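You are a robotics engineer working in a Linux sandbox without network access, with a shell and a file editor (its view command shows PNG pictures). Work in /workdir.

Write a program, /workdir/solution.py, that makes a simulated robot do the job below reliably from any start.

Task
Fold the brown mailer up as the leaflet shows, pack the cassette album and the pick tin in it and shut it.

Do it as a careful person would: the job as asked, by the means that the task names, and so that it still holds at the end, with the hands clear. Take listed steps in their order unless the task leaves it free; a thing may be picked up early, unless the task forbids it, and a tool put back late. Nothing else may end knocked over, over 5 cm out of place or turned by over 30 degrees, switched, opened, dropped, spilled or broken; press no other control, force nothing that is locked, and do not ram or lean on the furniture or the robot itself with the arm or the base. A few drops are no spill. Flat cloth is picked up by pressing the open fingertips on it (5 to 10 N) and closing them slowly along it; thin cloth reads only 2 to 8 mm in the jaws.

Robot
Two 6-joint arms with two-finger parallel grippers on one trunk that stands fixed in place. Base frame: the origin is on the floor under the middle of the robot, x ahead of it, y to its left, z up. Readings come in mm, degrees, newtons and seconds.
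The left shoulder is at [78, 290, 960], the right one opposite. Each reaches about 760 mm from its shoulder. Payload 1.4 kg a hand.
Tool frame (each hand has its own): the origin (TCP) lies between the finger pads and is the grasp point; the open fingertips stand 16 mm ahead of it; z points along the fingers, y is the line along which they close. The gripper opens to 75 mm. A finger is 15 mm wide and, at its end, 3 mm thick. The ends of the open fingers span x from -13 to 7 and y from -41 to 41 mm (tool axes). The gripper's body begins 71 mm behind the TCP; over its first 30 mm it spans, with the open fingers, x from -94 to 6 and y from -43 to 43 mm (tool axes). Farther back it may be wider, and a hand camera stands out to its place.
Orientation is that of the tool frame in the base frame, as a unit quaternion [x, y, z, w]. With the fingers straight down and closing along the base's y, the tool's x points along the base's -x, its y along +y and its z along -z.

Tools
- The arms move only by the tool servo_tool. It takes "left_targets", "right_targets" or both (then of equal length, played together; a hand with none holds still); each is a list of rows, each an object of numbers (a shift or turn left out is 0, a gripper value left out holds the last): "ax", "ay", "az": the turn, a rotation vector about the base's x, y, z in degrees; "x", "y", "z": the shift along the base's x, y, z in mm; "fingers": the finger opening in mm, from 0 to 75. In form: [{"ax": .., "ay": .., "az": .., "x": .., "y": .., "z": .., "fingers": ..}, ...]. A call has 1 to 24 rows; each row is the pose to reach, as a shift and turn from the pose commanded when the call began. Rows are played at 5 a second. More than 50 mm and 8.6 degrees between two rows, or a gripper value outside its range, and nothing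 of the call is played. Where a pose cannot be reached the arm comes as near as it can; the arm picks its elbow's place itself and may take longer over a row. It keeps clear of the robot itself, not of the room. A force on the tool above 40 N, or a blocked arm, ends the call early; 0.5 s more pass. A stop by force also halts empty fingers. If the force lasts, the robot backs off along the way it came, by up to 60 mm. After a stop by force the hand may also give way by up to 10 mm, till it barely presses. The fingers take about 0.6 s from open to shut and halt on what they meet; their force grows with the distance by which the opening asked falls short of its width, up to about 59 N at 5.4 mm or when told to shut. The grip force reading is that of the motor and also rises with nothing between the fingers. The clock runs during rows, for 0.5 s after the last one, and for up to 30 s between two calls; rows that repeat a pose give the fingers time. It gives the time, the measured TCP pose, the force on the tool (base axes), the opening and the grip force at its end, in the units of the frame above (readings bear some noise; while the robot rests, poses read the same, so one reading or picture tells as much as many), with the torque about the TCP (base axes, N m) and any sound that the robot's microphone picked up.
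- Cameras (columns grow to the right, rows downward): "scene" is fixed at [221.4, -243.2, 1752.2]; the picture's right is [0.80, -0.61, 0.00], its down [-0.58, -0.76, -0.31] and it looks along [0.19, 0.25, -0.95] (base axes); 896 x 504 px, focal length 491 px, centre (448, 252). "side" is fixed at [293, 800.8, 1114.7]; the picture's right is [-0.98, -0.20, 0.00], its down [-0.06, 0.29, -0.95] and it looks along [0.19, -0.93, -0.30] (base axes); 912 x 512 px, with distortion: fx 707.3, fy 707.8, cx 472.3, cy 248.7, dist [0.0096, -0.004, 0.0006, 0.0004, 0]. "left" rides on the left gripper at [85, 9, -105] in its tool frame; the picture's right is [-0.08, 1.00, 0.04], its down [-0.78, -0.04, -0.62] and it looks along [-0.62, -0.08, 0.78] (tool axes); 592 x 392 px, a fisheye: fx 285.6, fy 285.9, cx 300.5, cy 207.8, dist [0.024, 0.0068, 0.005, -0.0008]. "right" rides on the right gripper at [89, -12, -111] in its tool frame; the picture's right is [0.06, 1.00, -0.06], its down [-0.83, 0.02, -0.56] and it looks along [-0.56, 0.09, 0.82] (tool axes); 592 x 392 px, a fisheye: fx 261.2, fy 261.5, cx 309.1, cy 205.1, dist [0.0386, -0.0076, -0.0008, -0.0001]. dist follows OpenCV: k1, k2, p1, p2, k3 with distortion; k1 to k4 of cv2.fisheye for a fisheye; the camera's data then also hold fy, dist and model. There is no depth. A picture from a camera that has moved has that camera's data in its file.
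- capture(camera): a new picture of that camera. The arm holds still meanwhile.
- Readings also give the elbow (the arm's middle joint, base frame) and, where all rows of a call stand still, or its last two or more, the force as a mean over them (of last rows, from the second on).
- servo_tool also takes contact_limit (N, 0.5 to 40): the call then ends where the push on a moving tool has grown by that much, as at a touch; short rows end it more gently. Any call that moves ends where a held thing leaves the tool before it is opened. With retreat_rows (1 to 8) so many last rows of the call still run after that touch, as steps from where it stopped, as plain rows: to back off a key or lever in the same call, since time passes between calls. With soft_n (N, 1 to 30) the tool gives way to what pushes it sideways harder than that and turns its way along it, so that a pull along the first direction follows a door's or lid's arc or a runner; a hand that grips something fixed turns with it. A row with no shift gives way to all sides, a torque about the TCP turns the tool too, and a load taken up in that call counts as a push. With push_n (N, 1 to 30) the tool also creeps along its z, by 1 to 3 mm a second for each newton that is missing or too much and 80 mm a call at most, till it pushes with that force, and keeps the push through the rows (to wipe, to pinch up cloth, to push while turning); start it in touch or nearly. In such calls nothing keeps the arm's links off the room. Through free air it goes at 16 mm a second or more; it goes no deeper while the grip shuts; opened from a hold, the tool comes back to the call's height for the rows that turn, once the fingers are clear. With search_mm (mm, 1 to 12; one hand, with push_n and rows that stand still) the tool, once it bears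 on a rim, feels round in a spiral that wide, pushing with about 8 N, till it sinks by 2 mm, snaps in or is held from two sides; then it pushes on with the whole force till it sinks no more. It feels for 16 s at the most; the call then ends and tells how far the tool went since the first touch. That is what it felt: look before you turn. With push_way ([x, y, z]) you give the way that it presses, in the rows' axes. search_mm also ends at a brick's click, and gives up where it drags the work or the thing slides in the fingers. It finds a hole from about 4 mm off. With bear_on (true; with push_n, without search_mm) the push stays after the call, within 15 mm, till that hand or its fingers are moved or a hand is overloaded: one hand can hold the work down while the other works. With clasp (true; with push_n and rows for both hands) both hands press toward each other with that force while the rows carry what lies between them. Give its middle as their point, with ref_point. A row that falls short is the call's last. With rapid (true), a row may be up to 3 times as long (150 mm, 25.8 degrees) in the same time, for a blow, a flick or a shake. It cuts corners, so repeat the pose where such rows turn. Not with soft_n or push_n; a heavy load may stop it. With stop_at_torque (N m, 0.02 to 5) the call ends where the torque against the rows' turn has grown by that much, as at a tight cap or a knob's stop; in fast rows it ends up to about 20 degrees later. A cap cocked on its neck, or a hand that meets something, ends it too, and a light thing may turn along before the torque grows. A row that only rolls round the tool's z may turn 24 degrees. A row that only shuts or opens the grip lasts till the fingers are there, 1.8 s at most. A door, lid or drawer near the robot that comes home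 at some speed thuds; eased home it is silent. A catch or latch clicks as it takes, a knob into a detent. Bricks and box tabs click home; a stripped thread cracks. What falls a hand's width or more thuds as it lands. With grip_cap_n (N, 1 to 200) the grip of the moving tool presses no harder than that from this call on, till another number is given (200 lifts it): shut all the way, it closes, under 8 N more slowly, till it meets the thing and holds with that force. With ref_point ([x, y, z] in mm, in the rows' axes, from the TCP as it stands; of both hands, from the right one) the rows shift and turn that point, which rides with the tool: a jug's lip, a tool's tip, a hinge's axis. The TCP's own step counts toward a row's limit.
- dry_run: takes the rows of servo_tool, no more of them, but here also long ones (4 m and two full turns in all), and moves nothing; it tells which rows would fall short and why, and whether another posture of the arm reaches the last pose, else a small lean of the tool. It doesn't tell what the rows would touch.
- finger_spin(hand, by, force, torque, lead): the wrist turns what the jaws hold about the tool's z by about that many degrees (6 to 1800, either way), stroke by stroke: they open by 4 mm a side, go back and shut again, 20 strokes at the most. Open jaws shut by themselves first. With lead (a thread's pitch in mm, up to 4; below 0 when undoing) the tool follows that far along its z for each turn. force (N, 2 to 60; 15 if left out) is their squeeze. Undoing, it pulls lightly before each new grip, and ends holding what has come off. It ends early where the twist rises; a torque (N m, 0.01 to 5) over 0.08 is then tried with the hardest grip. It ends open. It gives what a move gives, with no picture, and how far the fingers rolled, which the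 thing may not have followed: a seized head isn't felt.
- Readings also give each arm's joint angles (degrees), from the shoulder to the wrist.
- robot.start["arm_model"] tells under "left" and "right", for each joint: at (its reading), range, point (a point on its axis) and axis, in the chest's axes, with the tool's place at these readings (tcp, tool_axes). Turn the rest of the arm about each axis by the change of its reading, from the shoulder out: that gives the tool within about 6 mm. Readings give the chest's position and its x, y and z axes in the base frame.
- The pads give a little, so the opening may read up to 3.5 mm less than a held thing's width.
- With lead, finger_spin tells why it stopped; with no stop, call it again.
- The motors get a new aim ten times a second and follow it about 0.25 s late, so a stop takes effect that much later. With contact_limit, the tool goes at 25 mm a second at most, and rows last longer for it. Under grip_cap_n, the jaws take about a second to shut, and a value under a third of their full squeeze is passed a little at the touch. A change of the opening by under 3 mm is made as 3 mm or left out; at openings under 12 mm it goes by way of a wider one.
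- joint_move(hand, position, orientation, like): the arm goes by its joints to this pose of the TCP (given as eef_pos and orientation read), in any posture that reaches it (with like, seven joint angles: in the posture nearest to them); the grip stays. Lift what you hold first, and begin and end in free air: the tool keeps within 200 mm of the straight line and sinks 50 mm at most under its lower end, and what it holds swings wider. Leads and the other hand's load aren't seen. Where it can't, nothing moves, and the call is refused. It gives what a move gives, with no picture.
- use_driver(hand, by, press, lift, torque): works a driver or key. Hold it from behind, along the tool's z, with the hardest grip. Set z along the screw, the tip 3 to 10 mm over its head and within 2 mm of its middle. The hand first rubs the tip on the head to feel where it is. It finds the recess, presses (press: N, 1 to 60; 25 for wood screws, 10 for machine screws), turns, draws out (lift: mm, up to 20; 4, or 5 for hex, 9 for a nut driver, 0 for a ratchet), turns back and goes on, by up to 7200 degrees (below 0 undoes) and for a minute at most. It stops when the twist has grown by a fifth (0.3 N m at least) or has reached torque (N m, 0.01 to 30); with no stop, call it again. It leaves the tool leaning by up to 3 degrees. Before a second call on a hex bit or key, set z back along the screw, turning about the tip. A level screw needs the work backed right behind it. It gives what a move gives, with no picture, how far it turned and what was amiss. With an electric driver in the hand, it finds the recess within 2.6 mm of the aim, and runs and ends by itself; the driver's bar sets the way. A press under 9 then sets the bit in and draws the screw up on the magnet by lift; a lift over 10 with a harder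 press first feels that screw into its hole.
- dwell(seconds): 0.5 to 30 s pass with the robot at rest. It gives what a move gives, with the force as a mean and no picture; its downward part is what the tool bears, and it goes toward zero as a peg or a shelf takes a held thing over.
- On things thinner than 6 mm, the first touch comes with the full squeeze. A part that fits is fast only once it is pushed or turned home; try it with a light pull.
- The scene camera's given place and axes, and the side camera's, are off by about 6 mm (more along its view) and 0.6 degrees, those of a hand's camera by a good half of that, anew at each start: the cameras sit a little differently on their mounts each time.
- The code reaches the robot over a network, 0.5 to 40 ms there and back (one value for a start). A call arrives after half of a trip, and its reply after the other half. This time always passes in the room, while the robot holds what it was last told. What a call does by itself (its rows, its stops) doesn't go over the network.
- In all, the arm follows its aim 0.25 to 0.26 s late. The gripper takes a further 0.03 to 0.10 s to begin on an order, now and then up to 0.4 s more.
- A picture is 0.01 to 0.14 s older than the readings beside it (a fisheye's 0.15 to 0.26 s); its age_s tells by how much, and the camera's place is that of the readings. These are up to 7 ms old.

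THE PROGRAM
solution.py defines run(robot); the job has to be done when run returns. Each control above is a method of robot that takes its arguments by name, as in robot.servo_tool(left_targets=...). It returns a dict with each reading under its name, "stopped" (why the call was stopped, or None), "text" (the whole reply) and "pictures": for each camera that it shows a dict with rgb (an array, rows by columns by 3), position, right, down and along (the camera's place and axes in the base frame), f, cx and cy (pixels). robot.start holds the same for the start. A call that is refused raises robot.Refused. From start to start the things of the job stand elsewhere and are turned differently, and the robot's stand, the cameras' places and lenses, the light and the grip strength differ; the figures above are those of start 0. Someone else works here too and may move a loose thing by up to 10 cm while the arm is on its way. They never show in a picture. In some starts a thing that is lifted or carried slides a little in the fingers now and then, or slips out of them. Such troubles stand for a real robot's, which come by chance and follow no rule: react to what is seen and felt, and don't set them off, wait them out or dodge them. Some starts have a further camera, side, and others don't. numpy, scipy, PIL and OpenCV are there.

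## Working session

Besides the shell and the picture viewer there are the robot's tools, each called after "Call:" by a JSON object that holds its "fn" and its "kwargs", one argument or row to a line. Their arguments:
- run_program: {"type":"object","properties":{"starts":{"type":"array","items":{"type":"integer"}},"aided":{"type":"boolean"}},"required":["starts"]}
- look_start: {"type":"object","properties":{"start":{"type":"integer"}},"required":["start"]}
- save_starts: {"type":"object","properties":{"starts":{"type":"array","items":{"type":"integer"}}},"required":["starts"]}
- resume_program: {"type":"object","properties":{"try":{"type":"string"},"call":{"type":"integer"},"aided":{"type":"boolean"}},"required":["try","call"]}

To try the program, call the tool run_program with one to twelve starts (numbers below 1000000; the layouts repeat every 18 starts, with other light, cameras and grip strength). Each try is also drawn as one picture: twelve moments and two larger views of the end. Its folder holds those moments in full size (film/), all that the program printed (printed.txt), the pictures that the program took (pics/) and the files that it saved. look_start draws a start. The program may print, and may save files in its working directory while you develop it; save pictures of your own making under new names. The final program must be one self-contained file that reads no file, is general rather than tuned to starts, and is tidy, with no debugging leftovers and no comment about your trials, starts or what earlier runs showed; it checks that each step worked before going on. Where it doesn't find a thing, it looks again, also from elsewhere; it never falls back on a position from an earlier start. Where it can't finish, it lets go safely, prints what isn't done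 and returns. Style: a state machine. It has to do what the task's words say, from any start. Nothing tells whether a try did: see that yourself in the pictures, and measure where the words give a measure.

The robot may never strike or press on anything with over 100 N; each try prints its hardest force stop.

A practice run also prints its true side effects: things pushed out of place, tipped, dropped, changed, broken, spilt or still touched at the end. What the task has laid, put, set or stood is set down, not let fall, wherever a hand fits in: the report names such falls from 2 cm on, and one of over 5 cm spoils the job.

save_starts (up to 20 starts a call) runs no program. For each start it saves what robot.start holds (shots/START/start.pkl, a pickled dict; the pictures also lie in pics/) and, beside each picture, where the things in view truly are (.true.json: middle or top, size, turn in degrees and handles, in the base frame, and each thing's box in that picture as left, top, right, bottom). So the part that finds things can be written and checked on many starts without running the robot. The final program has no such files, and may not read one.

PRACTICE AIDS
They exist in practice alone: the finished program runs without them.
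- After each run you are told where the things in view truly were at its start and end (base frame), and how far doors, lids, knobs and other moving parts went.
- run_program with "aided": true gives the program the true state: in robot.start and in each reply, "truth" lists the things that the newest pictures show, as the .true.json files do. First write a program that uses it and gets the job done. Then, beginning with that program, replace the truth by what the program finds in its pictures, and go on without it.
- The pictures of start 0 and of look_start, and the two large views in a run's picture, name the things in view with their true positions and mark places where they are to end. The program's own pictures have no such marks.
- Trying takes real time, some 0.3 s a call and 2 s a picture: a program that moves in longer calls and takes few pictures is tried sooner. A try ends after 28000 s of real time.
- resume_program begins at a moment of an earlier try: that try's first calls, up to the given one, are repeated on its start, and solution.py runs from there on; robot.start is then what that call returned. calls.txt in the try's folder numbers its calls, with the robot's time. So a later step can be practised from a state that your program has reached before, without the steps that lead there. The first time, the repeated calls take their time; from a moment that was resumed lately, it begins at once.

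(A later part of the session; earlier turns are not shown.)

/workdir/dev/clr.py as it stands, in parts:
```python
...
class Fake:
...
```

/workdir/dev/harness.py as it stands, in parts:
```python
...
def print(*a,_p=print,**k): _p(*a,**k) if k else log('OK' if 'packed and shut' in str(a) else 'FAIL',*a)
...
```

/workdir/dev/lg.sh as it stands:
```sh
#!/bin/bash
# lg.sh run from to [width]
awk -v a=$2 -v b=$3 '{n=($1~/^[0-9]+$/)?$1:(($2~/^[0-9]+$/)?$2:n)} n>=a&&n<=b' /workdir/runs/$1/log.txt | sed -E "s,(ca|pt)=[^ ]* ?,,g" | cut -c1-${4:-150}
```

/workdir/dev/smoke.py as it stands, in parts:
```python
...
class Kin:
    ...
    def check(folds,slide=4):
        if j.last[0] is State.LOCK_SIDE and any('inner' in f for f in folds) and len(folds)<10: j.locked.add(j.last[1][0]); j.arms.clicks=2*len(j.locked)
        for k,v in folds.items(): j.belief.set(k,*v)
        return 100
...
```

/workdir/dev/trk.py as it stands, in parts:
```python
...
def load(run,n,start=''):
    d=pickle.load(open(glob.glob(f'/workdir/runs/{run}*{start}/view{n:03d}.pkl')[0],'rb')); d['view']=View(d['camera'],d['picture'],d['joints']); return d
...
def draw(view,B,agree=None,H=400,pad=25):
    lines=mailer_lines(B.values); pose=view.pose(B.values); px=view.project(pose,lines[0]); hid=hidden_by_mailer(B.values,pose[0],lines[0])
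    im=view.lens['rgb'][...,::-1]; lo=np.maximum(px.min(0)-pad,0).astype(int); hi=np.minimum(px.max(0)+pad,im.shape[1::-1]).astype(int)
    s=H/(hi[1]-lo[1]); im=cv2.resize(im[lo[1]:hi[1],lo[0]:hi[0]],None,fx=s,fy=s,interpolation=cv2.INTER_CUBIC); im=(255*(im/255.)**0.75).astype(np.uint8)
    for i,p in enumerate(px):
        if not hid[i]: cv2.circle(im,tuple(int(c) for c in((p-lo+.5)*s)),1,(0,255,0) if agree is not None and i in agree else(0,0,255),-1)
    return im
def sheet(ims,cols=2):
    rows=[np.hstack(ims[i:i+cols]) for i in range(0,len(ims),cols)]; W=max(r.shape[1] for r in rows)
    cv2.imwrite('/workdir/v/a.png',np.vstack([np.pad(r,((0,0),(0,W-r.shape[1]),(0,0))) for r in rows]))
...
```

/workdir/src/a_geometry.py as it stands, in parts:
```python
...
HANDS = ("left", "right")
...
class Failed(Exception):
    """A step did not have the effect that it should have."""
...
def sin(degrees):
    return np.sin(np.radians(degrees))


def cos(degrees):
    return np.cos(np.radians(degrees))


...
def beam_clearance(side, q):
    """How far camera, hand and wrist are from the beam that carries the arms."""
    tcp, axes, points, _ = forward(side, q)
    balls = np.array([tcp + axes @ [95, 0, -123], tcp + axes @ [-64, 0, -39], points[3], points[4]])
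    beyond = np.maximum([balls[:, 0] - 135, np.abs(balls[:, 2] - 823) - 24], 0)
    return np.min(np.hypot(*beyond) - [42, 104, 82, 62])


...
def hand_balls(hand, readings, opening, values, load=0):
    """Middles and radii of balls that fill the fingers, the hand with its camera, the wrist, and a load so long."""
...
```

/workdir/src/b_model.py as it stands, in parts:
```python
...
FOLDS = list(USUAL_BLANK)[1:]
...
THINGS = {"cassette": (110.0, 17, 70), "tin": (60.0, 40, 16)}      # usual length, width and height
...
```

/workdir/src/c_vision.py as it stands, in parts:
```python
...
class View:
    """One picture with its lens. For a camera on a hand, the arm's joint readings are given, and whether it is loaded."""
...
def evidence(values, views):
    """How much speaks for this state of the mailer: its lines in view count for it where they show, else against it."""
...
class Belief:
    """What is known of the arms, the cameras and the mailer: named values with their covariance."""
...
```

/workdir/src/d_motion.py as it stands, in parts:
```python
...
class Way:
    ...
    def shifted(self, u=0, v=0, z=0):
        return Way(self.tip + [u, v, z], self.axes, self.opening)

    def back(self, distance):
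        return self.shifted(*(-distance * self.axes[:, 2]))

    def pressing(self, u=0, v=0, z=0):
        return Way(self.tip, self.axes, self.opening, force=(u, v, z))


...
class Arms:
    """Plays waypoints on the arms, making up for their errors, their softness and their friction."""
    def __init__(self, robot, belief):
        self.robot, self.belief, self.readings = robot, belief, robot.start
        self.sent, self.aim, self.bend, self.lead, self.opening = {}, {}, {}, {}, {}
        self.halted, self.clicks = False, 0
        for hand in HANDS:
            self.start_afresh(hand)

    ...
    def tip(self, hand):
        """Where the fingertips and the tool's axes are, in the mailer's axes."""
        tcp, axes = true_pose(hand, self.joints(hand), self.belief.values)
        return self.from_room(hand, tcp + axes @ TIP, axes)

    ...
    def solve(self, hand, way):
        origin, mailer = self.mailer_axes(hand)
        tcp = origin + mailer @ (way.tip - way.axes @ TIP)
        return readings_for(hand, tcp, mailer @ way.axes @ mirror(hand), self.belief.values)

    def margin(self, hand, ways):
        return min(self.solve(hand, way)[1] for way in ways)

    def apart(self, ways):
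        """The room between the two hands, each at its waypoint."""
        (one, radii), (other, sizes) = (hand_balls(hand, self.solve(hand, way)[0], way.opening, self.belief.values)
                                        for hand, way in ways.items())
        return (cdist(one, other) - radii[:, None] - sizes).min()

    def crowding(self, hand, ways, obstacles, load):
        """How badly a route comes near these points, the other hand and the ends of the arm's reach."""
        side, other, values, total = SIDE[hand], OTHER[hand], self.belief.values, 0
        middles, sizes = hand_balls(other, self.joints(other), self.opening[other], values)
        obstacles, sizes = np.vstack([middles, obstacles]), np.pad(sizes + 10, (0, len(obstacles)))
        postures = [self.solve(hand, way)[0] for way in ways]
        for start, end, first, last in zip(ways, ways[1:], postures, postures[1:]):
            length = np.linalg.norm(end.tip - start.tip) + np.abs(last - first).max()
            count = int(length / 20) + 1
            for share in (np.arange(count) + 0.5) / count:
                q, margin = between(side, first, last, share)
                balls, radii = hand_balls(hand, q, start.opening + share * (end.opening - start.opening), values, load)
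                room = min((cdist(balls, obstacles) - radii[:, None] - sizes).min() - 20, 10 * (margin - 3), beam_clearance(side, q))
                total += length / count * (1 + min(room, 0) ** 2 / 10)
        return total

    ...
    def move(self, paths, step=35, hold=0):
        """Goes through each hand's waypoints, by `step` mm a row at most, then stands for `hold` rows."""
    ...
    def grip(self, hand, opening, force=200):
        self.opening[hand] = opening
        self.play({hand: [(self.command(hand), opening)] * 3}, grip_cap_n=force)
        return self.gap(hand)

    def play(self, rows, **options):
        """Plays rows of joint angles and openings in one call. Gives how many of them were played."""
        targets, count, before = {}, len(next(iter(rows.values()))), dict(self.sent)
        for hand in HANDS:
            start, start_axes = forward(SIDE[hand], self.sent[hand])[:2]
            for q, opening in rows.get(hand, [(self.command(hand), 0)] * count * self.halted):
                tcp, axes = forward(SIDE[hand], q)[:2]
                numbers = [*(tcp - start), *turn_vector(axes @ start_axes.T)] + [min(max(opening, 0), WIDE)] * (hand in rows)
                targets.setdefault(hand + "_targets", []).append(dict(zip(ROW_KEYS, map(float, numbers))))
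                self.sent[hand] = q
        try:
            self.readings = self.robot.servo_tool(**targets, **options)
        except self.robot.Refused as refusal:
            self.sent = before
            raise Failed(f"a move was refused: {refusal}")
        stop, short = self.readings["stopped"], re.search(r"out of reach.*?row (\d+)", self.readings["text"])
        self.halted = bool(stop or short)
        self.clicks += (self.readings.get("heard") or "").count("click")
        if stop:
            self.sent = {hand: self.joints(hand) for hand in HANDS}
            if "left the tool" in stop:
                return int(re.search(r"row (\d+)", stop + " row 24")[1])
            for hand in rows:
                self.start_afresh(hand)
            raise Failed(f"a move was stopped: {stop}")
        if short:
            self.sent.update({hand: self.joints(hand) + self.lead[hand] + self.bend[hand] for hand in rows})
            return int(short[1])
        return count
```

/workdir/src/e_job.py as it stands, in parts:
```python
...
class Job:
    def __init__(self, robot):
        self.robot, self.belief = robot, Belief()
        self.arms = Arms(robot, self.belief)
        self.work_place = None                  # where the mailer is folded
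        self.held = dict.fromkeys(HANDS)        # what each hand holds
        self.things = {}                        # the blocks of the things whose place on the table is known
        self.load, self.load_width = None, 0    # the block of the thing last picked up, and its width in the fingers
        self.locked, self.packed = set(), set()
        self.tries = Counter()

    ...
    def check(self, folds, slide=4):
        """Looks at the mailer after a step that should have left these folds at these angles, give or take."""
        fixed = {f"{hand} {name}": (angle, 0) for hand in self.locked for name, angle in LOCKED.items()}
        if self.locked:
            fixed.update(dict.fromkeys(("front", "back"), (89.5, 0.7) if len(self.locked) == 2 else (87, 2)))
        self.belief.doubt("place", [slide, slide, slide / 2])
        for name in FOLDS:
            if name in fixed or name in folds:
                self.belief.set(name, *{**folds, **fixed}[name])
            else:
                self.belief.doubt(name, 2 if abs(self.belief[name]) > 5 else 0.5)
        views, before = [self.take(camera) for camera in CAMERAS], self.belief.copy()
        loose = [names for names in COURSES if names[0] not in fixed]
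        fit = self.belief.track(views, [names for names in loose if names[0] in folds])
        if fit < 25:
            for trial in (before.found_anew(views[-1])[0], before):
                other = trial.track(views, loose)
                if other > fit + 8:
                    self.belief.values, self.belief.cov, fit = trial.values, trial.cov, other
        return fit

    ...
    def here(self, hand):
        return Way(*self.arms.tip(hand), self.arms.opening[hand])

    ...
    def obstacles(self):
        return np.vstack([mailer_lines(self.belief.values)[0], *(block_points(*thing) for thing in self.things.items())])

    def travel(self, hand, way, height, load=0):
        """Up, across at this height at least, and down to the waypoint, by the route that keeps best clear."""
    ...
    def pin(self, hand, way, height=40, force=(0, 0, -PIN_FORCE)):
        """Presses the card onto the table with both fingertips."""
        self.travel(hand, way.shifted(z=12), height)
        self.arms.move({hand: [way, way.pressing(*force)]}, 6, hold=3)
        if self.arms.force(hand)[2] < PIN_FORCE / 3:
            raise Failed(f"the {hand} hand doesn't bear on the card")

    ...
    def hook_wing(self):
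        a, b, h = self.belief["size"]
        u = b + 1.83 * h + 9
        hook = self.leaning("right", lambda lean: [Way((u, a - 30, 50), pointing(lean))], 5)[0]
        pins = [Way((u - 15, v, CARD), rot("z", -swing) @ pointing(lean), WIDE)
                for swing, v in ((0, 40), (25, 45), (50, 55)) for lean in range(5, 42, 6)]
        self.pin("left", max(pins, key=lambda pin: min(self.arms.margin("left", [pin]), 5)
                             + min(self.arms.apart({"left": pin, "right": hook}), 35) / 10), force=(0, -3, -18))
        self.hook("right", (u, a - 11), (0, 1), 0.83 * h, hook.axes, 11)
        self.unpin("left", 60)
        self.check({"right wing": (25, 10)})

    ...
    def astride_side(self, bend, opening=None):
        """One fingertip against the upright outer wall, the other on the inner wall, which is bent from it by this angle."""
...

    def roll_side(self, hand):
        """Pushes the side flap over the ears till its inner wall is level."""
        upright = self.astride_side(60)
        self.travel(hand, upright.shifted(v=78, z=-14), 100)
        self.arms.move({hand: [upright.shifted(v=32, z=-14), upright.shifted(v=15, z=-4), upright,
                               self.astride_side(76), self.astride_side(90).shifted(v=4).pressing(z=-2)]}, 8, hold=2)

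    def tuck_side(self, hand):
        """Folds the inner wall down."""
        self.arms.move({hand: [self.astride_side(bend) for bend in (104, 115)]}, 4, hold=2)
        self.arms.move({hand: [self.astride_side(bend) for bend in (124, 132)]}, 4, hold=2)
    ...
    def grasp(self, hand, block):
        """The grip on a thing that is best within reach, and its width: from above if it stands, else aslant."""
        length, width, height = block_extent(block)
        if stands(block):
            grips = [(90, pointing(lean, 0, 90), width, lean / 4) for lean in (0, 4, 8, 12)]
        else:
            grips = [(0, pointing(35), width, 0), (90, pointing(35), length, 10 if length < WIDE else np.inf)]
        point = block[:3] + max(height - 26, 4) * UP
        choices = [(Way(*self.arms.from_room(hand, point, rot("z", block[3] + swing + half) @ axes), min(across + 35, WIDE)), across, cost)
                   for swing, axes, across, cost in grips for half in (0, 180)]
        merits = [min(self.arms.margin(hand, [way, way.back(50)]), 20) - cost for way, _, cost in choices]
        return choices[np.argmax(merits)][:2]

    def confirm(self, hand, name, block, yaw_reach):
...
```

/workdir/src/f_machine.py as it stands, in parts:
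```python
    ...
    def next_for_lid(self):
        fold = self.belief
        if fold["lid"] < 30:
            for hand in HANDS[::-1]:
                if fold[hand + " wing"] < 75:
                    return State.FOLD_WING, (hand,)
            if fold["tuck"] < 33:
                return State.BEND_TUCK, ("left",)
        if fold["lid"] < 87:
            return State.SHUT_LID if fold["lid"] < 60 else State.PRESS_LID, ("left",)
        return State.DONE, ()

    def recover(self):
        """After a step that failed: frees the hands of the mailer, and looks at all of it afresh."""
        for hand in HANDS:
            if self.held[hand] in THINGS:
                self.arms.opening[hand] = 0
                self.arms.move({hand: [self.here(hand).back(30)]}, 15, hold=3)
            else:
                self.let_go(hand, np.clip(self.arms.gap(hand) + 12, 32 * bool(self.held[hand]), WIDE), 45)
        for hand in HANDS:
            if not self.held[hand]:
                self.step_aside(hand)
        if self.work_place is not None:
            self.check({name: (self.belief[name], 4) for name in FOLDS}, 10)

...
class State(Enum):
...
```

View /workdir/runs/093_start5/film.png

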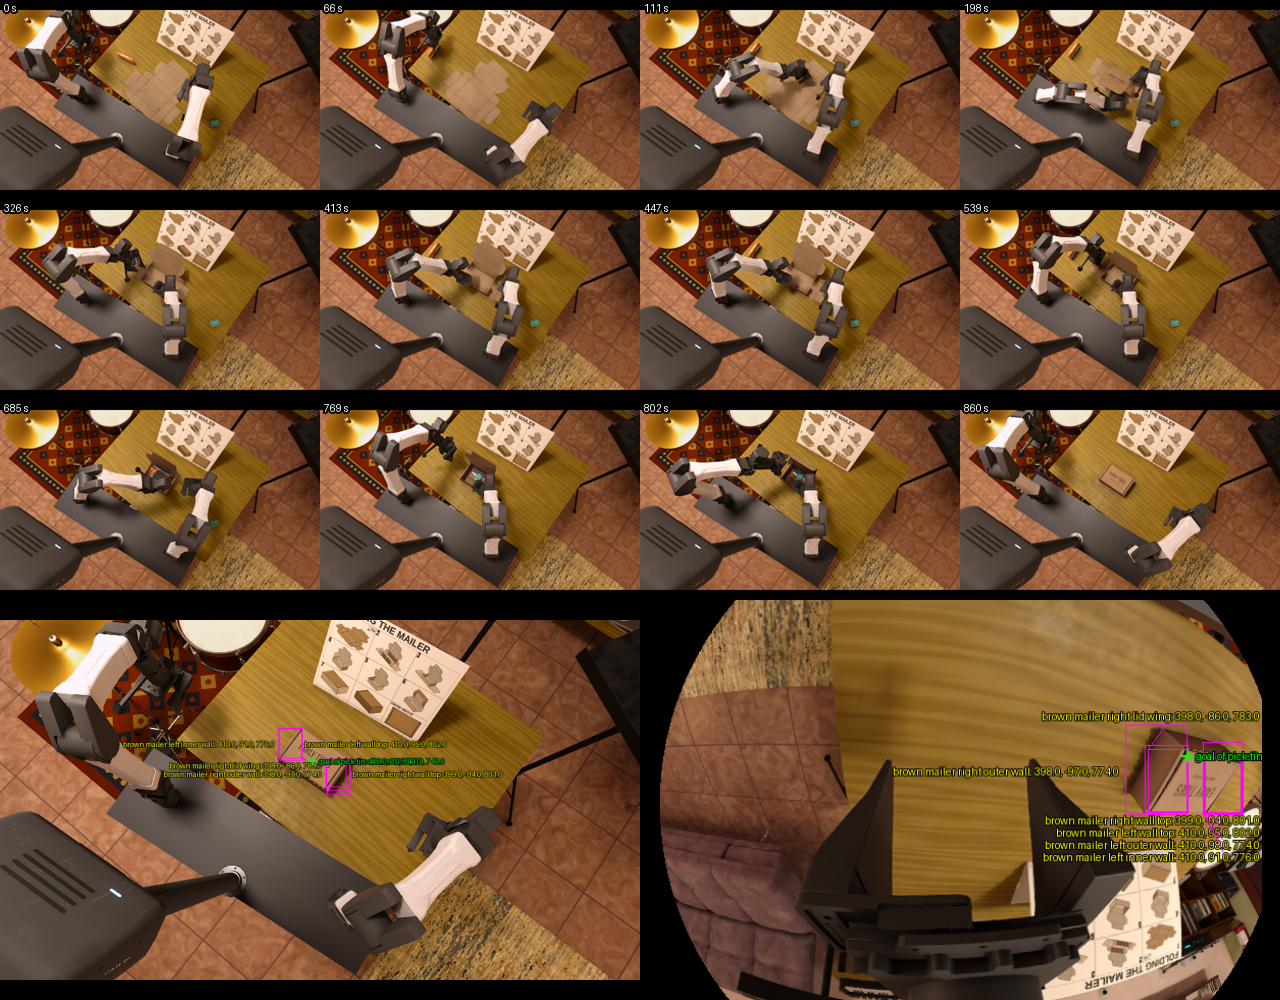

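```bash
cd /workdir; dev/lg.sh 093_start5 398 421 170; echo; dev/lg.sh 093_start17 246 272 170; echo; grep -h -B1 -A3 'press_home' runs/093_start4/log.txt | cut -c1-170
```

```text
398 SEE 61 e(-1 0 0)  | T:44 L:-2 |  2s
398 STATE SHUT_LID left t=801
399 let_go r(-64 51 26) g2 e(2 1 1) F(0 -2 2)  
401 let_go r(-59 86 72) g32 e(4 2 1) F(0 -1 -1)  
402 travel r(4 201 112) g60 e(4 1 2) F(-2 0 0)  
405 SEE 75 e(-1 -1 0)  |  |  1s
406 travel l(66 0 233) g37 e(0 0 2) F(1 0 1)  
407 shut_lid l(31 -1 145) g30 e(1 -1 -1) F(2 0 5)  B=91 L=10 T=138
409 shut_lid l(-31 1 67) g29 e(0 1 -3) F(1 -1 3)  bm=[414,-1,747]-92/0 riw=85 rwt=95 rlw=88 L=73 llw=88 T=145
410 shut_lid l(-49 1 69) g66 e(9 1 -2) F(0 0 3)  bm=[410,-2,747]-93/0 L=78 T=99
412 press_home l(-59 5 48) g66 e(0 5 -3) F(-3 4 22)  bm=[404,1,747]-93/0 L=91 F=89 llw=89 T=88
413 press_home l(-56 1 58) g66 e(2 1 -1) F(1 -1 -1)  bm=[404,0,747]-93/0 rwt=94 rlw=89 L=88 T=92
414 unpin l(-50 1 119) g66 e(7 1 1) F(0 0 0)  
415 travel l(2 202 109) g60 e(2 2 -1) F(-2 0 0)  
419 VIS 89 e(-1 0 0) rlw:74/89 rwt:80/94 riw:99/85 | L:88 T:89 |  2s
419 STATE DONE t=848
420 travel l(-146 414 188) g73 e(-2 -1 1) F(0 0 -1)  
421 travel r(-97 423 187) g75 e(-2 -1 0) F(-1 0 0)  
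OK The mailer is folded, packed and shut.
END bm=[404,0,747]-93/0 riw=85 rbe=90 rwt=94 row=90 rlw=89 rfe=90 B=91 liw=99 L=88 lwt=80 F=89 lfe=90 low=90 lbe=90 llw=89 T=92 l=[744,-56,878]-91/0

246 travel l(-5 214 19) g37 e(1 -1 0) F(0 0 0)  
247 raise_side l(-4 183 39) g2 e(2 -2 2) F(1 -1 0)  bm=[410,-20,746]-93/0 liw=7 lwt=29 low=10
249 raise_side l(-2 129 47) g2 e(4 -7 1) F(-1 5 1)  bm=[412,-22,746]-95/0 liw=8 lwt=102
250 raise_side l(-5 74 100) g2 e(1 -5 -2) F(-2 4 -4)  bm=[411,-22,747]-94/1 liw=-3 lwt=26 low=90 lfe=90 lbe=90 L=-1
251 raise_side l(-4 126 133) g36 e(2 -1 1) F(0 0 -1)  bm=[409,-20,746]-93/0 F=90 liw=0 lwt=43 low=45 lfe=89 lbe=85
254 VIS 54 e(3 1 0) lwt:52/43 | low:41 lwt:52 liw:1 |  2s
254 STATE LOCK_SIDE left t=529
255 travel l(2 157 56) g58 e(-1 -1 2) F(0 0 1)  F=89 liw=1 lwt=52 low=25
256 roll_side l(21 74 77) g51 e(16 -6 18) F(2 3 13)  bm=[409,-21,748]-93/2 F=90 liw=-4 lwt=-2 low=90 lfe=90 lbe=90
   !! 257 stopped in row 7 (left hand): the held thing left the tool; the commanded pose is now the 
257 tuck_side l(27 72 76) g42 e(29 -5 25) F(3 2 7)  bm=[409,-21,746]-93/0 liw=-2 lwt=25 low=88 lfe=89 lbe=89
258 tuck_side l(17 71 61) g37 e(23 -7 17) F(2 2 8)  bm=[409,-22,746]-94/0 F=89 liw=1 lwt=31 low=90 lfe=90 lbe=90
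259 tuck_side l(19 105 41) g41 e(27 23 21) F(5 8 14)  liw=8 lwt=78 low=54 lfe=89 lbe=86
261 seat_tabs l(20 108 40) g41 e(27 14 24) F(0 0 22)  liw=6 lwt=80 low=52 lbe=85
262 seat_tabs l(7 109 57) g18 e(14 15 14) F(5 4 9)  bm=[406,-20,748]-92/2 F=91 liw=1 lwt=53 low=64 lbe=87
264 seat_tabs l(6 112 57) g15 e(13 18 13) F(3 5 10)  lwt=54 low=61 lbe=86
266 seat_tabs l(6 112 57) g15 e(13 18 13) F(3 5 10)  
268 seat_tabs l(-33 93 124) g31 e(-2 -1 -1) F(0 0 -1)  bm=[405,-20,747]-92/1 lwt=35 low=50 lbe=85
271 VIS 21 e(1 0 -1) lwt:44/35 | rlw:25 rbe:90 B:88 low:46 lwt:44 |  26s
271 STATE LOCK_SIDE left t=563
272 travel l(0 157 52) g55 e(-3 -1 -2) F(0 0 1)  bm=[405,-19,746]-92/0 F=90 liw=2 low=49

369 shut_lid l(-43 1 73) g67 e(7 1 -2) F(1 0 3)  bm=[408,10,748]-90/0 ca=[423,11,758]92/90 pt=[419,19,774]179/0 L=80 T=98
371 press_home l(-56 4 54) g66 e(-4 4 -3) F(-2 2 21)  bm=[402,11,748]-90/0 ca=[417,13,758]92/90 pt=[413,21,774]179/0 F=89 L=91 T=88
372 press_home l(-48 0 66) g66 e(4 0 0) F(0 1 -1)  ca=[418,13,758]92/90
373 unpin l(-37 -2 127) g66 e(10 -2 2) F(-1 -1 -1)  
374 travel l(4 201 110) g60 e(4 1 0) F(-2 0 0)  
378 SEE 91 e(2 0 0)  | L:89 T:85 |  3s
```

```bash
cd /workdir; cat dev/replay.py; grep -h roll_side runs/09[013]*/log.txt runs/08[56]*/log.txt | sed 's/.* e(/e(/' | cut -d')' -f1 | tr '\n' ' '; grep -h -E 'SEE|VIS' runs/093*/log.txt | awk '{print $3}' | sort -n | head -30 | tr '\n' ' '
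```

```text
"""replays the checks of recorded aided runs (085-091) through the present Job.check"""
import os; os.environ['OPENBLAS_NUM_THREADS']='1'
from dev.ds import *
cv2.setNumThreads(1)
K={'front':'F','back':'B','lid':'L','tuck':'T',**{f'{h} {n}':h[0]+k for h in HANDS for n,k in(('front ear','fe'),('back ear','be'),('wing','lw'),('outer','ow'),('rim','wt'),('inner','iw'))}}
def hints(st,last,B,run):
    s,_,h=st.partition(' ')
    if not last: return {},4
    if s=='LOCK_SIDE': return {**{n:(B[n],5) for n in("lid","right wing",OTHER[h]+" back ear")},"back":(85,6),h+" outer":(89,3),h+" rim":(75,5),h+" inner":(102,5)},6
    return {'HOOK_WING':({"right wing":(25,10)},4),'LIFT_LID':({"right wing":(27,6),"back":(27,5),"lid":(0,2)},8),
    'FOLD_BACK':({"back":(79,6),"lid":(0,3),**both("back ear",-4,3)},4),'RAISE_FRONT':({"front":(56,6),"back":(68,5)},4),'FOLD_FRONT':({"front":(85,5),**both("front ear",-15,4)},6),
    'FOLD_BACK_EAR':({h+" back ear":(86,4),'back':(B['back']-2,4)},4),'FOLD_FRONT_EAR':({h+" front ear":(87,4)},4),'HOOK_SIDE':({h+" outer":(0,1),h+" rim":(16,6),h+" inner":(0,2)},4),
    'RAISE_SIDE':({h+" outer":(44,5),h+" rim":(44 if '/09' in run else 18,5),h+" inner":(0,2)},4),
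    'FOLD_WING':({h+" wing":(86,4),"lid":(2,4)},4),'BEND_TUCK':({"tuck":(48,6),"lid":(-1,4)},4),'SHUT_LID':({"lid":(90,4),"tuck":(89,3)},6)}.get(s,({},4))
def step(j,run,n,st,last,gauge,verbose=False):
    B=j.belief; ds={d['camera']:d for d in(ld(run,k) for k in(n-2,n-1,n))}; T=ds['scene']['truth']; m=T['bm']; p=np.array([*m['centre'][:2],m['yaw']+90])+gauge
    j.held=held=pickle.load(open(f'{run}/cp{n:03d}.pkl','rb'))[0]['held']
    for c,d in ds.items(): d['view'].play=PLAY*(3 if held.get(c) else 1)
    j.take=lambda c: ds[c]['view']; H,slide=hints(st,last,B,run)
    j.locked={h for h in HANDS if T[h[0]+'ow']['now']>85 and T[h[0]+'wt']['now']+T[h[0]+'iw']['now']>170}
    if 'wing' in held.values(): B.set('place',p+B.random.normal(size=3)*[8,8,3],0); H={'back':(30,4),'right wing':(39,3)}; slide=12
    elif 'front wall' in held.values() and not last: H={'front':(88,2)}; slide=6
    t=time.time(); fit=j.check(H,slide); t=time.time()-t
    e=B['place']-p; bad=[f"{K[f]}={B[f]:.0f}({T[K[f]]['now']:.0f})" for f in FOLDS if abs(B[f]-T[K[f]]['now'])>(10 if 'ear' in f else 7) and not(j.locked and f=='back')]
    flag=bad or (np.abs(e)>[5,5,2]).any()
    if verbose: sheet([draw(d['view'],B,None,380) for d in ds.values()],2)
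    return f"{'*' if flag else ' '} {n} {st}{'' if last else ' (mid)'} e{e} fit={fit:.0f} {' '.join(bad)} {t:.0f}s"
def begin(run):
    j=jobat(ld(run,checks(run)[0][0]-2)); m=ld(run,2)['truth']['bm']
    for n in('cassette','tin','cassette size','tin size','side camera'): j.belief.drop(n)
    return j,(j.belief['place']-[*m['centre'][:2],0])*[1,1,0]
if __name__=='__main__':
    if sys.argv[1]=='one':
        r=R(sys.argv[2]); j,g=begin(r); n=int(sys.argv[3]); j.belief.values,j.belief.cov=pickle.load(open(f'/workdir/rp/{os.path.basename(r)}_{n}.pkl','rb'))
        print(step(j,r,*[c for c in checks(r) if c[0]==n][0],g,True))
    else:
      for r in (RUNS[::-1][int(sys.argv[1])::2] if len(sys.argv[1])==1 else map(R,sys.argv[1:])):
        j,g=begin(r); name=os.path.basename(r)
        with open(f'/workdir/rp/{name}.txt','w') as f:
            for c in checks(r):
                pickle.dump((j.belief.values,j.belief.cov),open(f'/workdir/rp/{name}_{c[0]}.pkl','wb')); print(step(j,r,*c,g),file=f,flush=True)
e(-5 -4 2 e(-5 -1 -1 e(-4 -4 2 e(-5 0 -2 e(-5 1 -1 e(-4 -4 3 e(-5 -1 -1 e(-5 -5 2 e(-7 1 -2 e(-5 -6 3 e(-4 0 1 e(-4 1 -3 e(0 -4 3 e(-5 0 -3 e(-5 -4 1 e(-7 1 -2 e(-5 2 -2 e(2 -4 3 e(-3 1 -2 e(4 -4 5 e(-4 -1 -3 e(-1 -5 4 e(-4 2 -3 e(2 -5 4 e(-3 0 0 e(-1 -4 5 e(-4 0 0 e(1 -3 3 e(-3 -1 -2 e(-6 -5 2 e(-2 0 -2 e(4 -4 4 e(-2 0 -1 e(0 -5 4 e(16 -6 18 e(-2 0 -1 e(0 -4 4 e(-1 3 -1 e(-5 -5 5 e(-2 0 -1 e(1 -4 3 e(-1 1 -1 e(-6 2 -1 e(-3 -4 1 e(-6 0 -1 e(-4 -2 1 e(-4 0 0 e(-2 -2 2 e(-6 1 1 e(-4 -1 0 e(-4 1 0 e(-4 -1 -1 e(-5 2 -1 e(-4 -1 2 e(-5 4 -1 e(-3 -3 0 e(-4 1 0 e(-6 -2 -1 e(-6 -2 1 e(-3 3 -3 e(-4 2 1 e(2 2 1 e(0 1 0 e(-7 0 -2 e(-3 0 -2 e(-3 -2 0 e(-1 -3 1 -2 -0 0 7 12 16 16 16 18 18 20 21 23 24 25 29 29 30 30 30 32 33 33 34 34 35 36 36 36 36 
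```

```bash
cd /workdir; for f in runs/093*/log.txt; do awk -v f=$f '/STATE/{s=$3" "$4} /SEE|VIS/{ if ($3<26) print substr(f,10,8), s, $0}' $f; done | cut -c1-170; cat dev/ds.py; cat dev/trk.py
```

```text
start10/ HOOK_WING t=75 44 SEE -2 e(0 0 -1)  |  |  14s
start10/ HOOK_WING t=75 60 SEE 0 e(0 1 -1)  | rlw:-2 |  16s
start10/ HOOK_WING t=129 66 SEE 7 e(0 3 -1)  |  |  26s
start10/ HOOK_WING t=129 75 SEE 18 e(-1 4 0)  | rlw:13 |  19s
start10/ HOOK_WING t=195 81 SEE -0 e(-1 3 -1)  |  |  13s
start10/ HOOK_WING t=195 90 SEE 16 e(-1 5 0)  | rlw:32 |  24s
start14/ HOOK_WING t=76 44 SEE 12 e(0 0 -1)  |  |  14s
start14/ LOCK_SIDE left 302 SEE 24 e(4 3 0)  | rlw:19 rbe:90 B:91 low:90 lwt:80 liw:99 |  9s
start17/ LOCK_SIDE left 271 VIS 21 e(1 0 -1) lwt:44/35 | rlw:25 rbe:90 B:88 low:46 lwt:44 |  26s
start17/ LOCK_SIDE left 286 SEE 16 e(4 0 0)  | rlw:25 rbe:90 B:90 low:90 lwt:80 liw:99 |  13s
start17/ FOLD_WING right 335 SEE 20 e(3 -1 1)  | rlw:87 L:1 |  9s
start5/l LOCK_SIDE left 325 SEE 25 e(-1 1 0)  | rlw:15 rbe:90 B:90 low:90 lwt:80 liw:99 |  11s
start8/l HOOK_WING t=92 55 SEE 18 e(0 0 -1)  |  |  14s
start8/l HOOK_WING t=137 72 SEE 16 e(1 0 -1)  |  |  15s
start8/l HOOK_WING t=137 85 SEE 23 e(1 0 0)  | rlw:26 |  14s
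from dev.trk import *
RUNS=sorted(glob.glob('/workdir/runs/08[56]_*')+glob.glob('/workdir/runs/09[01]_*'))
def ld(run,n):
    d=pickle.load(open(f'{run}/view{n:03d}.pkl','rb')); d['view']=View(d['camera'],d['picture'],d['joints']); return d
def checks(run):
    """(call, state, is last check of state)"""
    o=[]; st=''
    for l in open(run+'/log.txt'):
        w=l.split()
        if 'STATE' in l:
            st=' '.join(w[2:-1])
            if o: o[-1][2]=True
        elif len(w)>1 and w[1]=='AID' and st!='SURVEY': o.append([int(w[0]),st,False])
    return o
def R(s): return [r for r in RUNS if r.endswith(s)][-1]
RUNS=[r for r in RUNS if checks(r)]
"""offline tracker tests: from dev.trk import *"""
from dev.clr import *
import time
TR={'F':'F','B':'B','L':'L','T':'T','lfe':'lfe','lbe':'lbe','rfe':'rfe','rbe':'rbe','lw':'llw','rw':'rlw','lo':'low','ro':'row','lr':'lwt','rr':'rwt','li':'liw','ri':'riw'}
def load(run,n,start=''):
    d=pickle.load(open(glob.glob(f'/workdir/runs/{run}*{start}/view{n:03d}.pkl')[0],'rb')); d['view']=View(d['camera'],d['picture'],d['joints']); return d
def jobat(d):
    j=Job(Fake()); j.belief.values=copy.deepcopy(d['values']); j.belief.cov=d['cov'].copy(); return j
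def show(j,d):
    B=j.belief; T=d['truth']; m=T['bm']
    return f"err{B['place']-[*m['centre'][:2],m['yaw']+90]} "+' '.join(f"{k}={B[n]:.0f}~{B.spread(n)[0]:.0f}({T[TR[k]]['now']:.0f})" for k,n in AB.items() if B.spread(n)[0]>0 and TR[k] in T)
def draw(view,B,agree=None,H=400,pad=25):
    lines=mailer_lines(B.values); pose=view.pose(B.values); px=view.project(pose,lines[0]); hid=hidden_by_mailer(B.values,pose[0],lines[0])
    im=view.lens['rgb'][...,::-1]; lo=np.maximum(px.min(0)-pad,0).astype(int); hi=np.minimum(px.max(0)+pad,im.shape[1::-1]).astype(int)
    s=H/(hi[1]-lo[1]); im=cv2.resize(im[lo[1]:hi[1],lo[0]:hi[0]],None,fx=s,fy=s,interpolation=cv2.INTER_CUBIC); im=(255*(im/255.)**0.75).astype(np.uint8)
    for i,p in enumerate(px):
        if not hid[i]: cv2.circle(im,tuple(int(c) for c in((p-lo+.5)*s)),1,(0,255,0) if agree is not None and i in agree else(0,0,255),-1)
    return im
def sheet(ims,cols=2):
    rows=[np.hstack(ims[i:i+cols]) for i in range(0,len(ims),cols)]; W=max(r.shape[1] for r in rows)
    cv2.imwrite('/workdir/v/a.png',np.vstack([np.pad(r,((0,0),(0,W-r.shape[1]),(0,0))) for r in rows]))
def see(j,d):
    v=d['view']; B=j.belief
    if v.camera in HANDS: B.set(v.name,np.zeros(6),PLAY)
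    ag=B.refine([v],(6,3,2),B.search(v,(8,4,2)))[0]; im=draw(v,B,ag); B.drop(v.name); return ag,im
```

```bash
cd /workdir; cat > dev/rc.py <<'P'
"""re-runs a recorded check (runs >= 093)"""
import os; os.environ['OPENBLAS_NUM_THREADS']='1'
from dev.trk import *
cv2.setNumThreads(1)
K={'front':'F','back':'B','lid':'L','tuck':'T',**{f'{h} {n}':h[0]+k for h in HANDS for n,k in(('front ear','fe'),('back ear','be'),('wing','lw'),('outer','ow'),('rim','wt'),('inner','iw'))}}
def setup(run,n):
    run='/workdir/runs/'+run; j=Job(Fake()); B=j.belief
    B.values,B.cov,folds,slide,j.locked,j.held=pickle.load(open(f'{run}/pre{n:03d}.pkl','rb'))
    ds={d['camera']:d for d in(pickle.load(open(f'{run}/view{k:03d}.pkl','rb')) for k in(n-2,n-1,n))}
    j.views={c:View(c,d['picture'],d['joints'],j.held.get(c)) for c,d in ds.items()}; j.take=j.views.get; j.T=ds['scene']['truth']
    j.post=pickle.load(open(f'{run}/cp{n:03d}.pkl','rb'))[2][0]
    return j,folds,slide
def bad(j): return ' '.join(f"{K[f]}={j.belief[f]:.0f}({j.T[K[f]]['now']:.0f})" for f in FOLDS if K[f] in j.T and abs(j.belief[f]-j.T[K[f]]['now'])>(12 if 'ear' in f or 'wing' in f else 9))
def pic(j,H=380): sheet([draw(v,j.belief,None,H) for v in j.views.values()],2)
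def allchecks(pat): return [(f.split('/')[-2],int(f[-7:-4])) for f in sorted(glob.glob(f'/workdir/runs/{pat}*/pre*.pkl'))]
P
python3 - <<'P'
from dev.rc import *
j,f,s=setup('093_start10',44); j.belief.values=j.post; print([evidence(j.post,[v]) for v in j.views.values()]); pic(j,420)
P
```

```text
[np.float32(-19.588478), np.float32(-10.80588), np.float32(-14.172497)]
```

View /workdir/v/a.png

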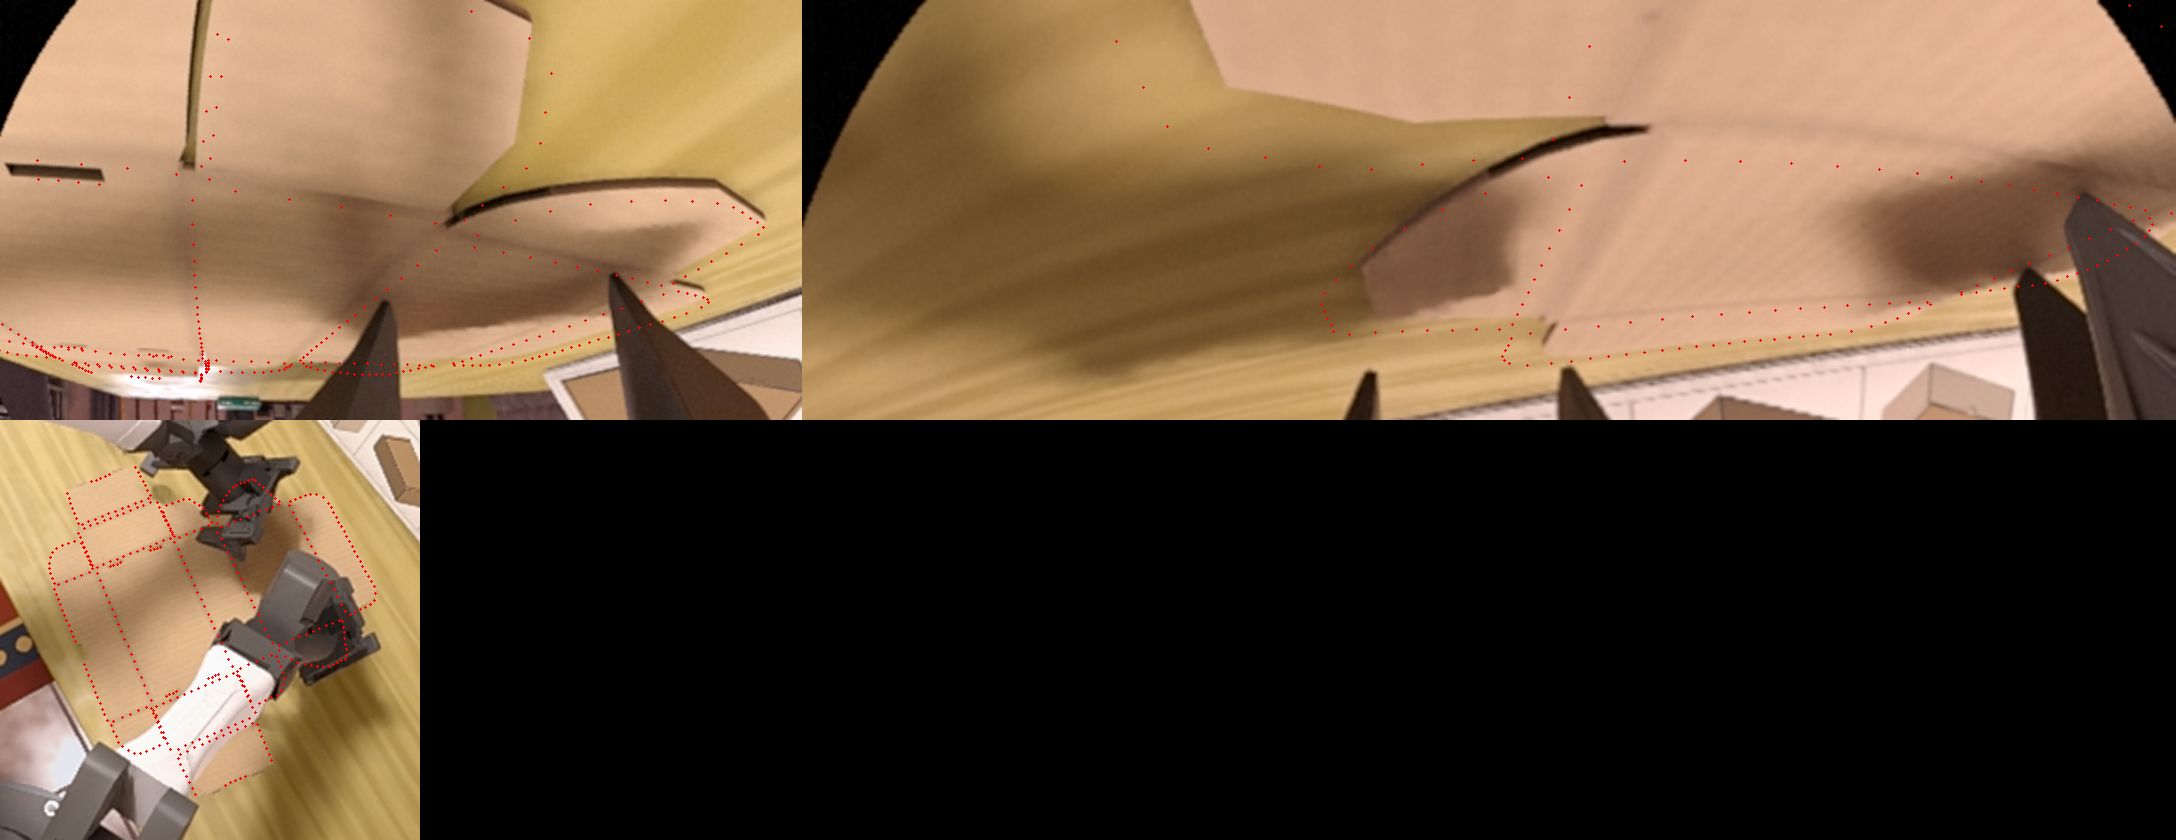

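```bash
cd /workdir; cp -r src /tmp/src_093; python3 - <<'P'
from dev.clr import *
for size in ((88,54,53),(88,64,62),(103,54,62),(103,64,53)):
  for x in (0,20):
    j=job((303+1.7*size[1]+x,-15,0),size)
    for h in HANDS:
        u=j.astride_side(60); print(size,x,h,[round(j.arms.margin(h,[u.shifted(v=v,z=-14),u.shifted(v=v,z=30)])) for v in (78,92,100)],end=' | ')
    print()
P
grep -h -A1 'STATE LOCK_SIDE' runs/09[013]*/log.txt | grep travel | sed 's/bm=[^ ]*//' | cut -c1-100
```

```text
(88, 54, 53) 0 left [35, 34, 33] | (88, 54, 53) 0 right [33, 32, 32] | 
(88, 54, 53) 20 left [35, 34, 33] | (88, 54, 53) 20 right [33, 32, 32] | 
(88, 64, 62) 0 left [35, 34, 34] | (88, 64, 62) 0 right [33, 32, 32] | 
(88, 64, 62) 20 left [35, 34, 34] | (88, 64, 62) 20 right [33, 32, 32] | 
(103, 54, 62) 0 left [34, 33, 33] | (103, 54, 62) 0 right [32, 32, 31] | 
(103, 54, 62) 20 left [34, 33, 33] | (103, 54, 62) 20 right [32, 32, 31] | 
(103, 64, 53) 0 left [34, 33, 32] | (103, 64, 53) 0 right [32, 32, 31] | 
(103, 64, 53) 20 left [34, 33, 33] | (103, 64, 53) 20 right [32, 32, 31] | 
184 travel r(0 164 50) g53 e(0 0 -1) F(0 0 0)  
239 travel l(0 164 49) g51 e(1 0 -1) F(0 0 1)  
202 travel r(1 158 52) g57 e(1 2 0) F(0 0 1)  riw=1 rwt=48 row=41
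230 travel r(1 198 110) g60 e(1 -2 0) F(1 0 0)   riw=34 rfe=87 rwt=56 row=52 liw=1 rbe=85 rlw=44 low
274 travel r(0 201 109) g60 e(0 1 -1) F(2 0 0)   riw=34 rfe=87 rwt=56 row=52 rbe=85 rlw=46
318 travel l(-2 198 110) g60 e(-2 -2 0) F(-2 0 0)   low=0
203 travel r(-1 169 49) g50 e(0 0 0) F(0 0 0)  
258 travel l(0 169 49) g50 e(1 0 0) F(0 0 1)  
194 travel r(0 163 51) g52 e(0 2 0) F(0 0 1)  
249 travel l(5 162 55) g54 e(5 1 3) F(0 0 0)  
215 travel r(-1 165 46) g49 e(0 1 -1) F(0 0 1)  
270 travel l(-1 164 45) g49 e(0 1 -2) F(0 0 1)  
286 travel l(-1 165 47) g48 e(0 1 0) F(0 0 0)  
180 travel r(-2 168 48) g48 e(-1 1 1) F(0 0 1)  
239 travel l(1 167 48) g48 e(2 0 1) F(0 0 1)  
190 travel r(1 165 53) g58 e(1 1 0) F(0 0 0)  row=42 rwt=48 riw=4
218 travel r(0 199 109) g60 e(0 -1 -1) F(1 -1 0)   rfe=88 row=41 rwt=53 riw=40 low=0 rbe=86 liw=1 rl
262 travel r(-1 201 110) g60 e(-1 1 0) F(-1 0 1)  
302 travel l(-1 198 110) g60 e(-1 -2 0) F(-2 -1 0)   riw=71
187 travel r(3 155 54) g56 e(-1 -1 1) F(0 0 1)  riw=2 rwt=57 row=38
252 travel l(3 156 55) g54 e(-1 0 1) F(0 0 1)  lbe=85
224 travel r(0 165 50) g47 e(-2 5 3) F(0 0 1)  
286 travel l(2 166 49) g45 e(0 5 2) F(0 0 0)  
213 travel r(5 166 54) g55 e(2 0 1) F(0 0 1)  
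278 travel l(9 166 55) g54 e(6 0 2) F(0 0 1)  
226 travel r(3 157 53) g54 e(0 -1 0) F(0 0 1)  
286 travel l(3 158 52) g52 e(0 -1 -1) F(0 0 0)  
189 travel r(4 165 51) g55 e(1 0 -2) F(0 0 0)  
248 travel l(4 167 53) g56 e(1 2 0) F(0 0 1)  lbe=87
211 travel r(3 163 56) g56 e(0 0 1) F(0 0 1)  row=38 rwt=56 riw=2
270 travel l(2 165 53) g55 e(-1 2 -1) F(0 0 1)  lwt=56 low=37 liw=4
227 travel r(3 165 51) g52 e(1 0 0) F(0 0 1)  
315 travel l(3 166 50) g52 e(0 0 0) F(0 0 1)  
214 travel r(2 168 53) g55 e(-1 0 0) F(0 0 0)  
289 travel l(5 169 52) g55 e(2 1 -1) F(0 0 1)  
196 travel r(4 157 56) g55 e(1 -1 2) F(0 0 1)  riw=2 rwt=56 row=38
255 travel l(2 157 56) g58 e(-1 -1 2) F(0 0 1)  F=89 liw=1 lwt=52 low=25
272 travel l(0 157 52) g55 e(-3 -1 -2) F(0 0 1)   F=90 liw=2 low=49
211 travel r(4 165 54) g56 e(1 -1 1) F(0 0 1)  row=43 rwt=45 riw=1
271 travel l(3 165 53) g55 e(0 -1 0) F(0 0 0)  low=39 lwt=53 liw=2
235 travel r(4 165 47) g48 e(2 0 0) F(0 0 0)  
311 travel l(0 163 48) g45 e(-1 -1 0) F(0 0 0)  
243 travel r(4 165 52) g52 e(1 0 0) F(0 0 0)  
331 travel l(2 164 51) g54 e(-1 -1 -1) F(0 0 1)  low=44
```

```bash
cd /workdir; python3 - <<'P'
from dev.ed import *
M='/workdir/src/d_motion.py'; F='/workdir/src/f_machine.py'
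rep('''        self.halted, self.clicks = False, 0
''','''        self.halted, self.clicks = False, 0
        self.held = dict.fromkeys(HANDS)        # what each hand holds
''',M)
rep('''            if "left the tool" in stop:
''','''            if "left the tool" in stop and not any(self.held[hand] in THINGS for hand in rows):
''',M)
rep('''    def apart(self, ways):
        """The room between the two hands, each at its waypoint."""
        (one, radii), (other, sizes) = (hand_balls(hand, self.solve(hand, way)[0], way.opening, self.belief.values)
                                        for hand, way in ways.items())
        return (cdist(one, other) - radii[:, None] - sizes).min()
''','''    def balls(self, hand, way):
        return hand_balls(hand, self.solve(hand, way)[0], way.opening, self.belief.values)
''',M)
rep('''                balls, radii = hand_balls(hand, q, start.opening + share * (end.opening - start.opening), values, load)
                room = min((cdist(balls, obstacles) - radii[:, None] - sizes).min() - 20, 10 * (margin - 3), beam_clearance(side, q))
''','''                balls = hand_balls(hand, q, start.opening + share * (end.opening - start.opening), values, load)
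                room = min(room_between(*balls, obstacles, sizes) - 20, 10 * (margin - 3), beam_clearance(side, q))
''',M)
open('/workdir/src/a_geometry.py','a').write('''

def room_between(middles, radii, others, other_radii=0):
    return (cdist(middles, others) - radii[:, None] - other_radii).min()
''')
rep('''        self.held = dict.fromkeys(HANDS)        # what each hand holds
''','')
rep('''        self.arms = Arms(robot, self.belief)
''','''        self.arms = Arms(robot, self.belief)
        self.held = self.arms.held
''')
rep('''        self.pin("left", max(pins, key=lambda pin: min(self.arms.margin("left", [pin]), 5)
                             + min(self.arms.apart({"left": pin, "right": hook}), 35) / 10), force=(0, -3, -18))
''','''        merits = [min(self.arms.margin("left", [pin]), 5)
                  + min(room_between(*self.arms.balls("left", pin), *self.arms.balls("right", hook)), 35) / 10 for pin in pins]
        self.pin("left", pins[np.argmax(merits)], force=(0, -3, -18))
''')
rep("if other > fit + 8:","if other > max(fit + 8, 25):")
sub('roll_side','''
    def roll_side(self, hand):
        """Pushes the side flap over the ears till its inner wall is level."""
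        upright, level = self.astride_side(60), self.astride_side(90).shifted(v=4).pressing(z=-2)
        self.travel(hand, upright.shifted(v=92, z=-14), 100)
        self.arms.move({hand: [upright.shifted(v=32, z=-14), upright.shifted(v=15, z=-4), upright,
                               self.astride_side(76), level]}, 8, hold=2)
        if self.here(hand).tip[2] > level.tip[2] + 14:
            raise Failed("the side flap doesn't bend over")
''')
rep('''        merits = [min(self.arms.margin(hand, [way, way.back(50)]), 20) - cost for way, _, cost in choices]
''','''        merits = [min(self.arms.margin(hand, [way, way.back(50)]), 20) - cost
                  + 2 * min(room_between(*self.arms.balls(hand, way), self.obstacles()), 5) for way, _, cost in choices]
''')
rep('''            if self.held[hand] in THINGS:
                self.arms.opening[hand] = 0
                self.arms.move''','''            if self.held[hand] in THINGS and self.arms.grip(hand, 0, 20) > self.load_width - 9:
                self.arms.move''',F)
rep('''                if fold[hand + " wing"] < 75:''','''                if fold[hand + " wing"] < 75 or not self.tries[State.FOLD_WING, (hand,)]:''',F)
rep('''            if fold["tuck"] < 33:''','''            if fold["tuck"] < 33 or not self.tries[State.BEND_TUCK, ("left",)]:''',F)
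P
grep -n apart src/* dev/*.py | head; python3 -m dev.smoke 2>&1 | grep -v 'stopped: force' | cut -c1-200 | tail; dev/build.sh 'j.press_lid("left"); j.robot.dwell(seconds=30); snap("scene","right")' 093_start5 419
```

```text
src/c_vision.py:239:        """The change that best explains the misses, outliers apart, and the covariance after it."""
dev/clr.py:57:def apart(wl,wr):
0 PICK_UP cassette; 4 SET_ASIDE cassette left; 9 PICK_UP cassette; 13 SET_ASIDE cassette left; 18 PICK_UP cassette; 22 SET_ASIDE cassette left; 27 PICK_UP cassette; 31 SET_ASIDE cassette left; 36 HOOK
270
The mailer is folded, packed and shut.
244
The mailer is folded, packed and shut.
394
Could not get a wing of the lid off the table. Not done: fold the tray, pack the cassette, pack the tin, shut the mailer.
192
Could not get a wing of the lid off the table. Not done: fold the tray, pack the cassette, pack the tin, shut the mailer.
177
```

```bash
cd /workdir; cat > dev/mv.py <<'P'
from dev.rc import *
k=int(sys.argv[1]); rng=np.random.default_rng(k)
for run,n in allchecks('093')[::3][k::2]:
    j,f,s=setup(run,n); B=j.belief; r,t=rng.uniform(25,100),rng.uniform(0,360); d=np.array([r*cos(t),r*sin(t),rng.uniform(-20,20)]); B.values['place']=B['place']+d
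    fits=[]; tr=Belief.track
    def t2(s,*a): x=tr(s,*a); fits.append(round(float(x))); return x
    Belief.track=t2; t=time.time(); j.check(f,s); Belief.track=tr
    e=B['place']-j.post['place']; ok=(np.abs(e)<[6,6,2.5]).all()
    print('ok ' if ok else 'BAD',run[4:],n,d.round(),e.round(),fits,bad(j)[:80],f"F{j.post['front'][0]:.0f} {len(j.locked)} {time.time()-t:.0f}s",flush=True)
P
(python3 -m dev.mv 0 > rp/mv0.log 2>&1 &) ; (python3 -m dev.mv 1 > rp/mv1.log 2>&1 &) ; sleep 45; cat rp/mv?.log
```

```text
BAD start10 44 [ -9.  72. -18.] [-20.  67. -18.] [-74, -17, -41]  F-0 0 33s
ok  start10 104 [ 10. -24.  17.] [ 1. -3.  0.] [63]  F-1 0 2s
BAD start10 75 [ 60. -19. -14.] [ 80. -20. -12.] [-106, -16, -40] rlw=55(12) F-0 0 39s
```

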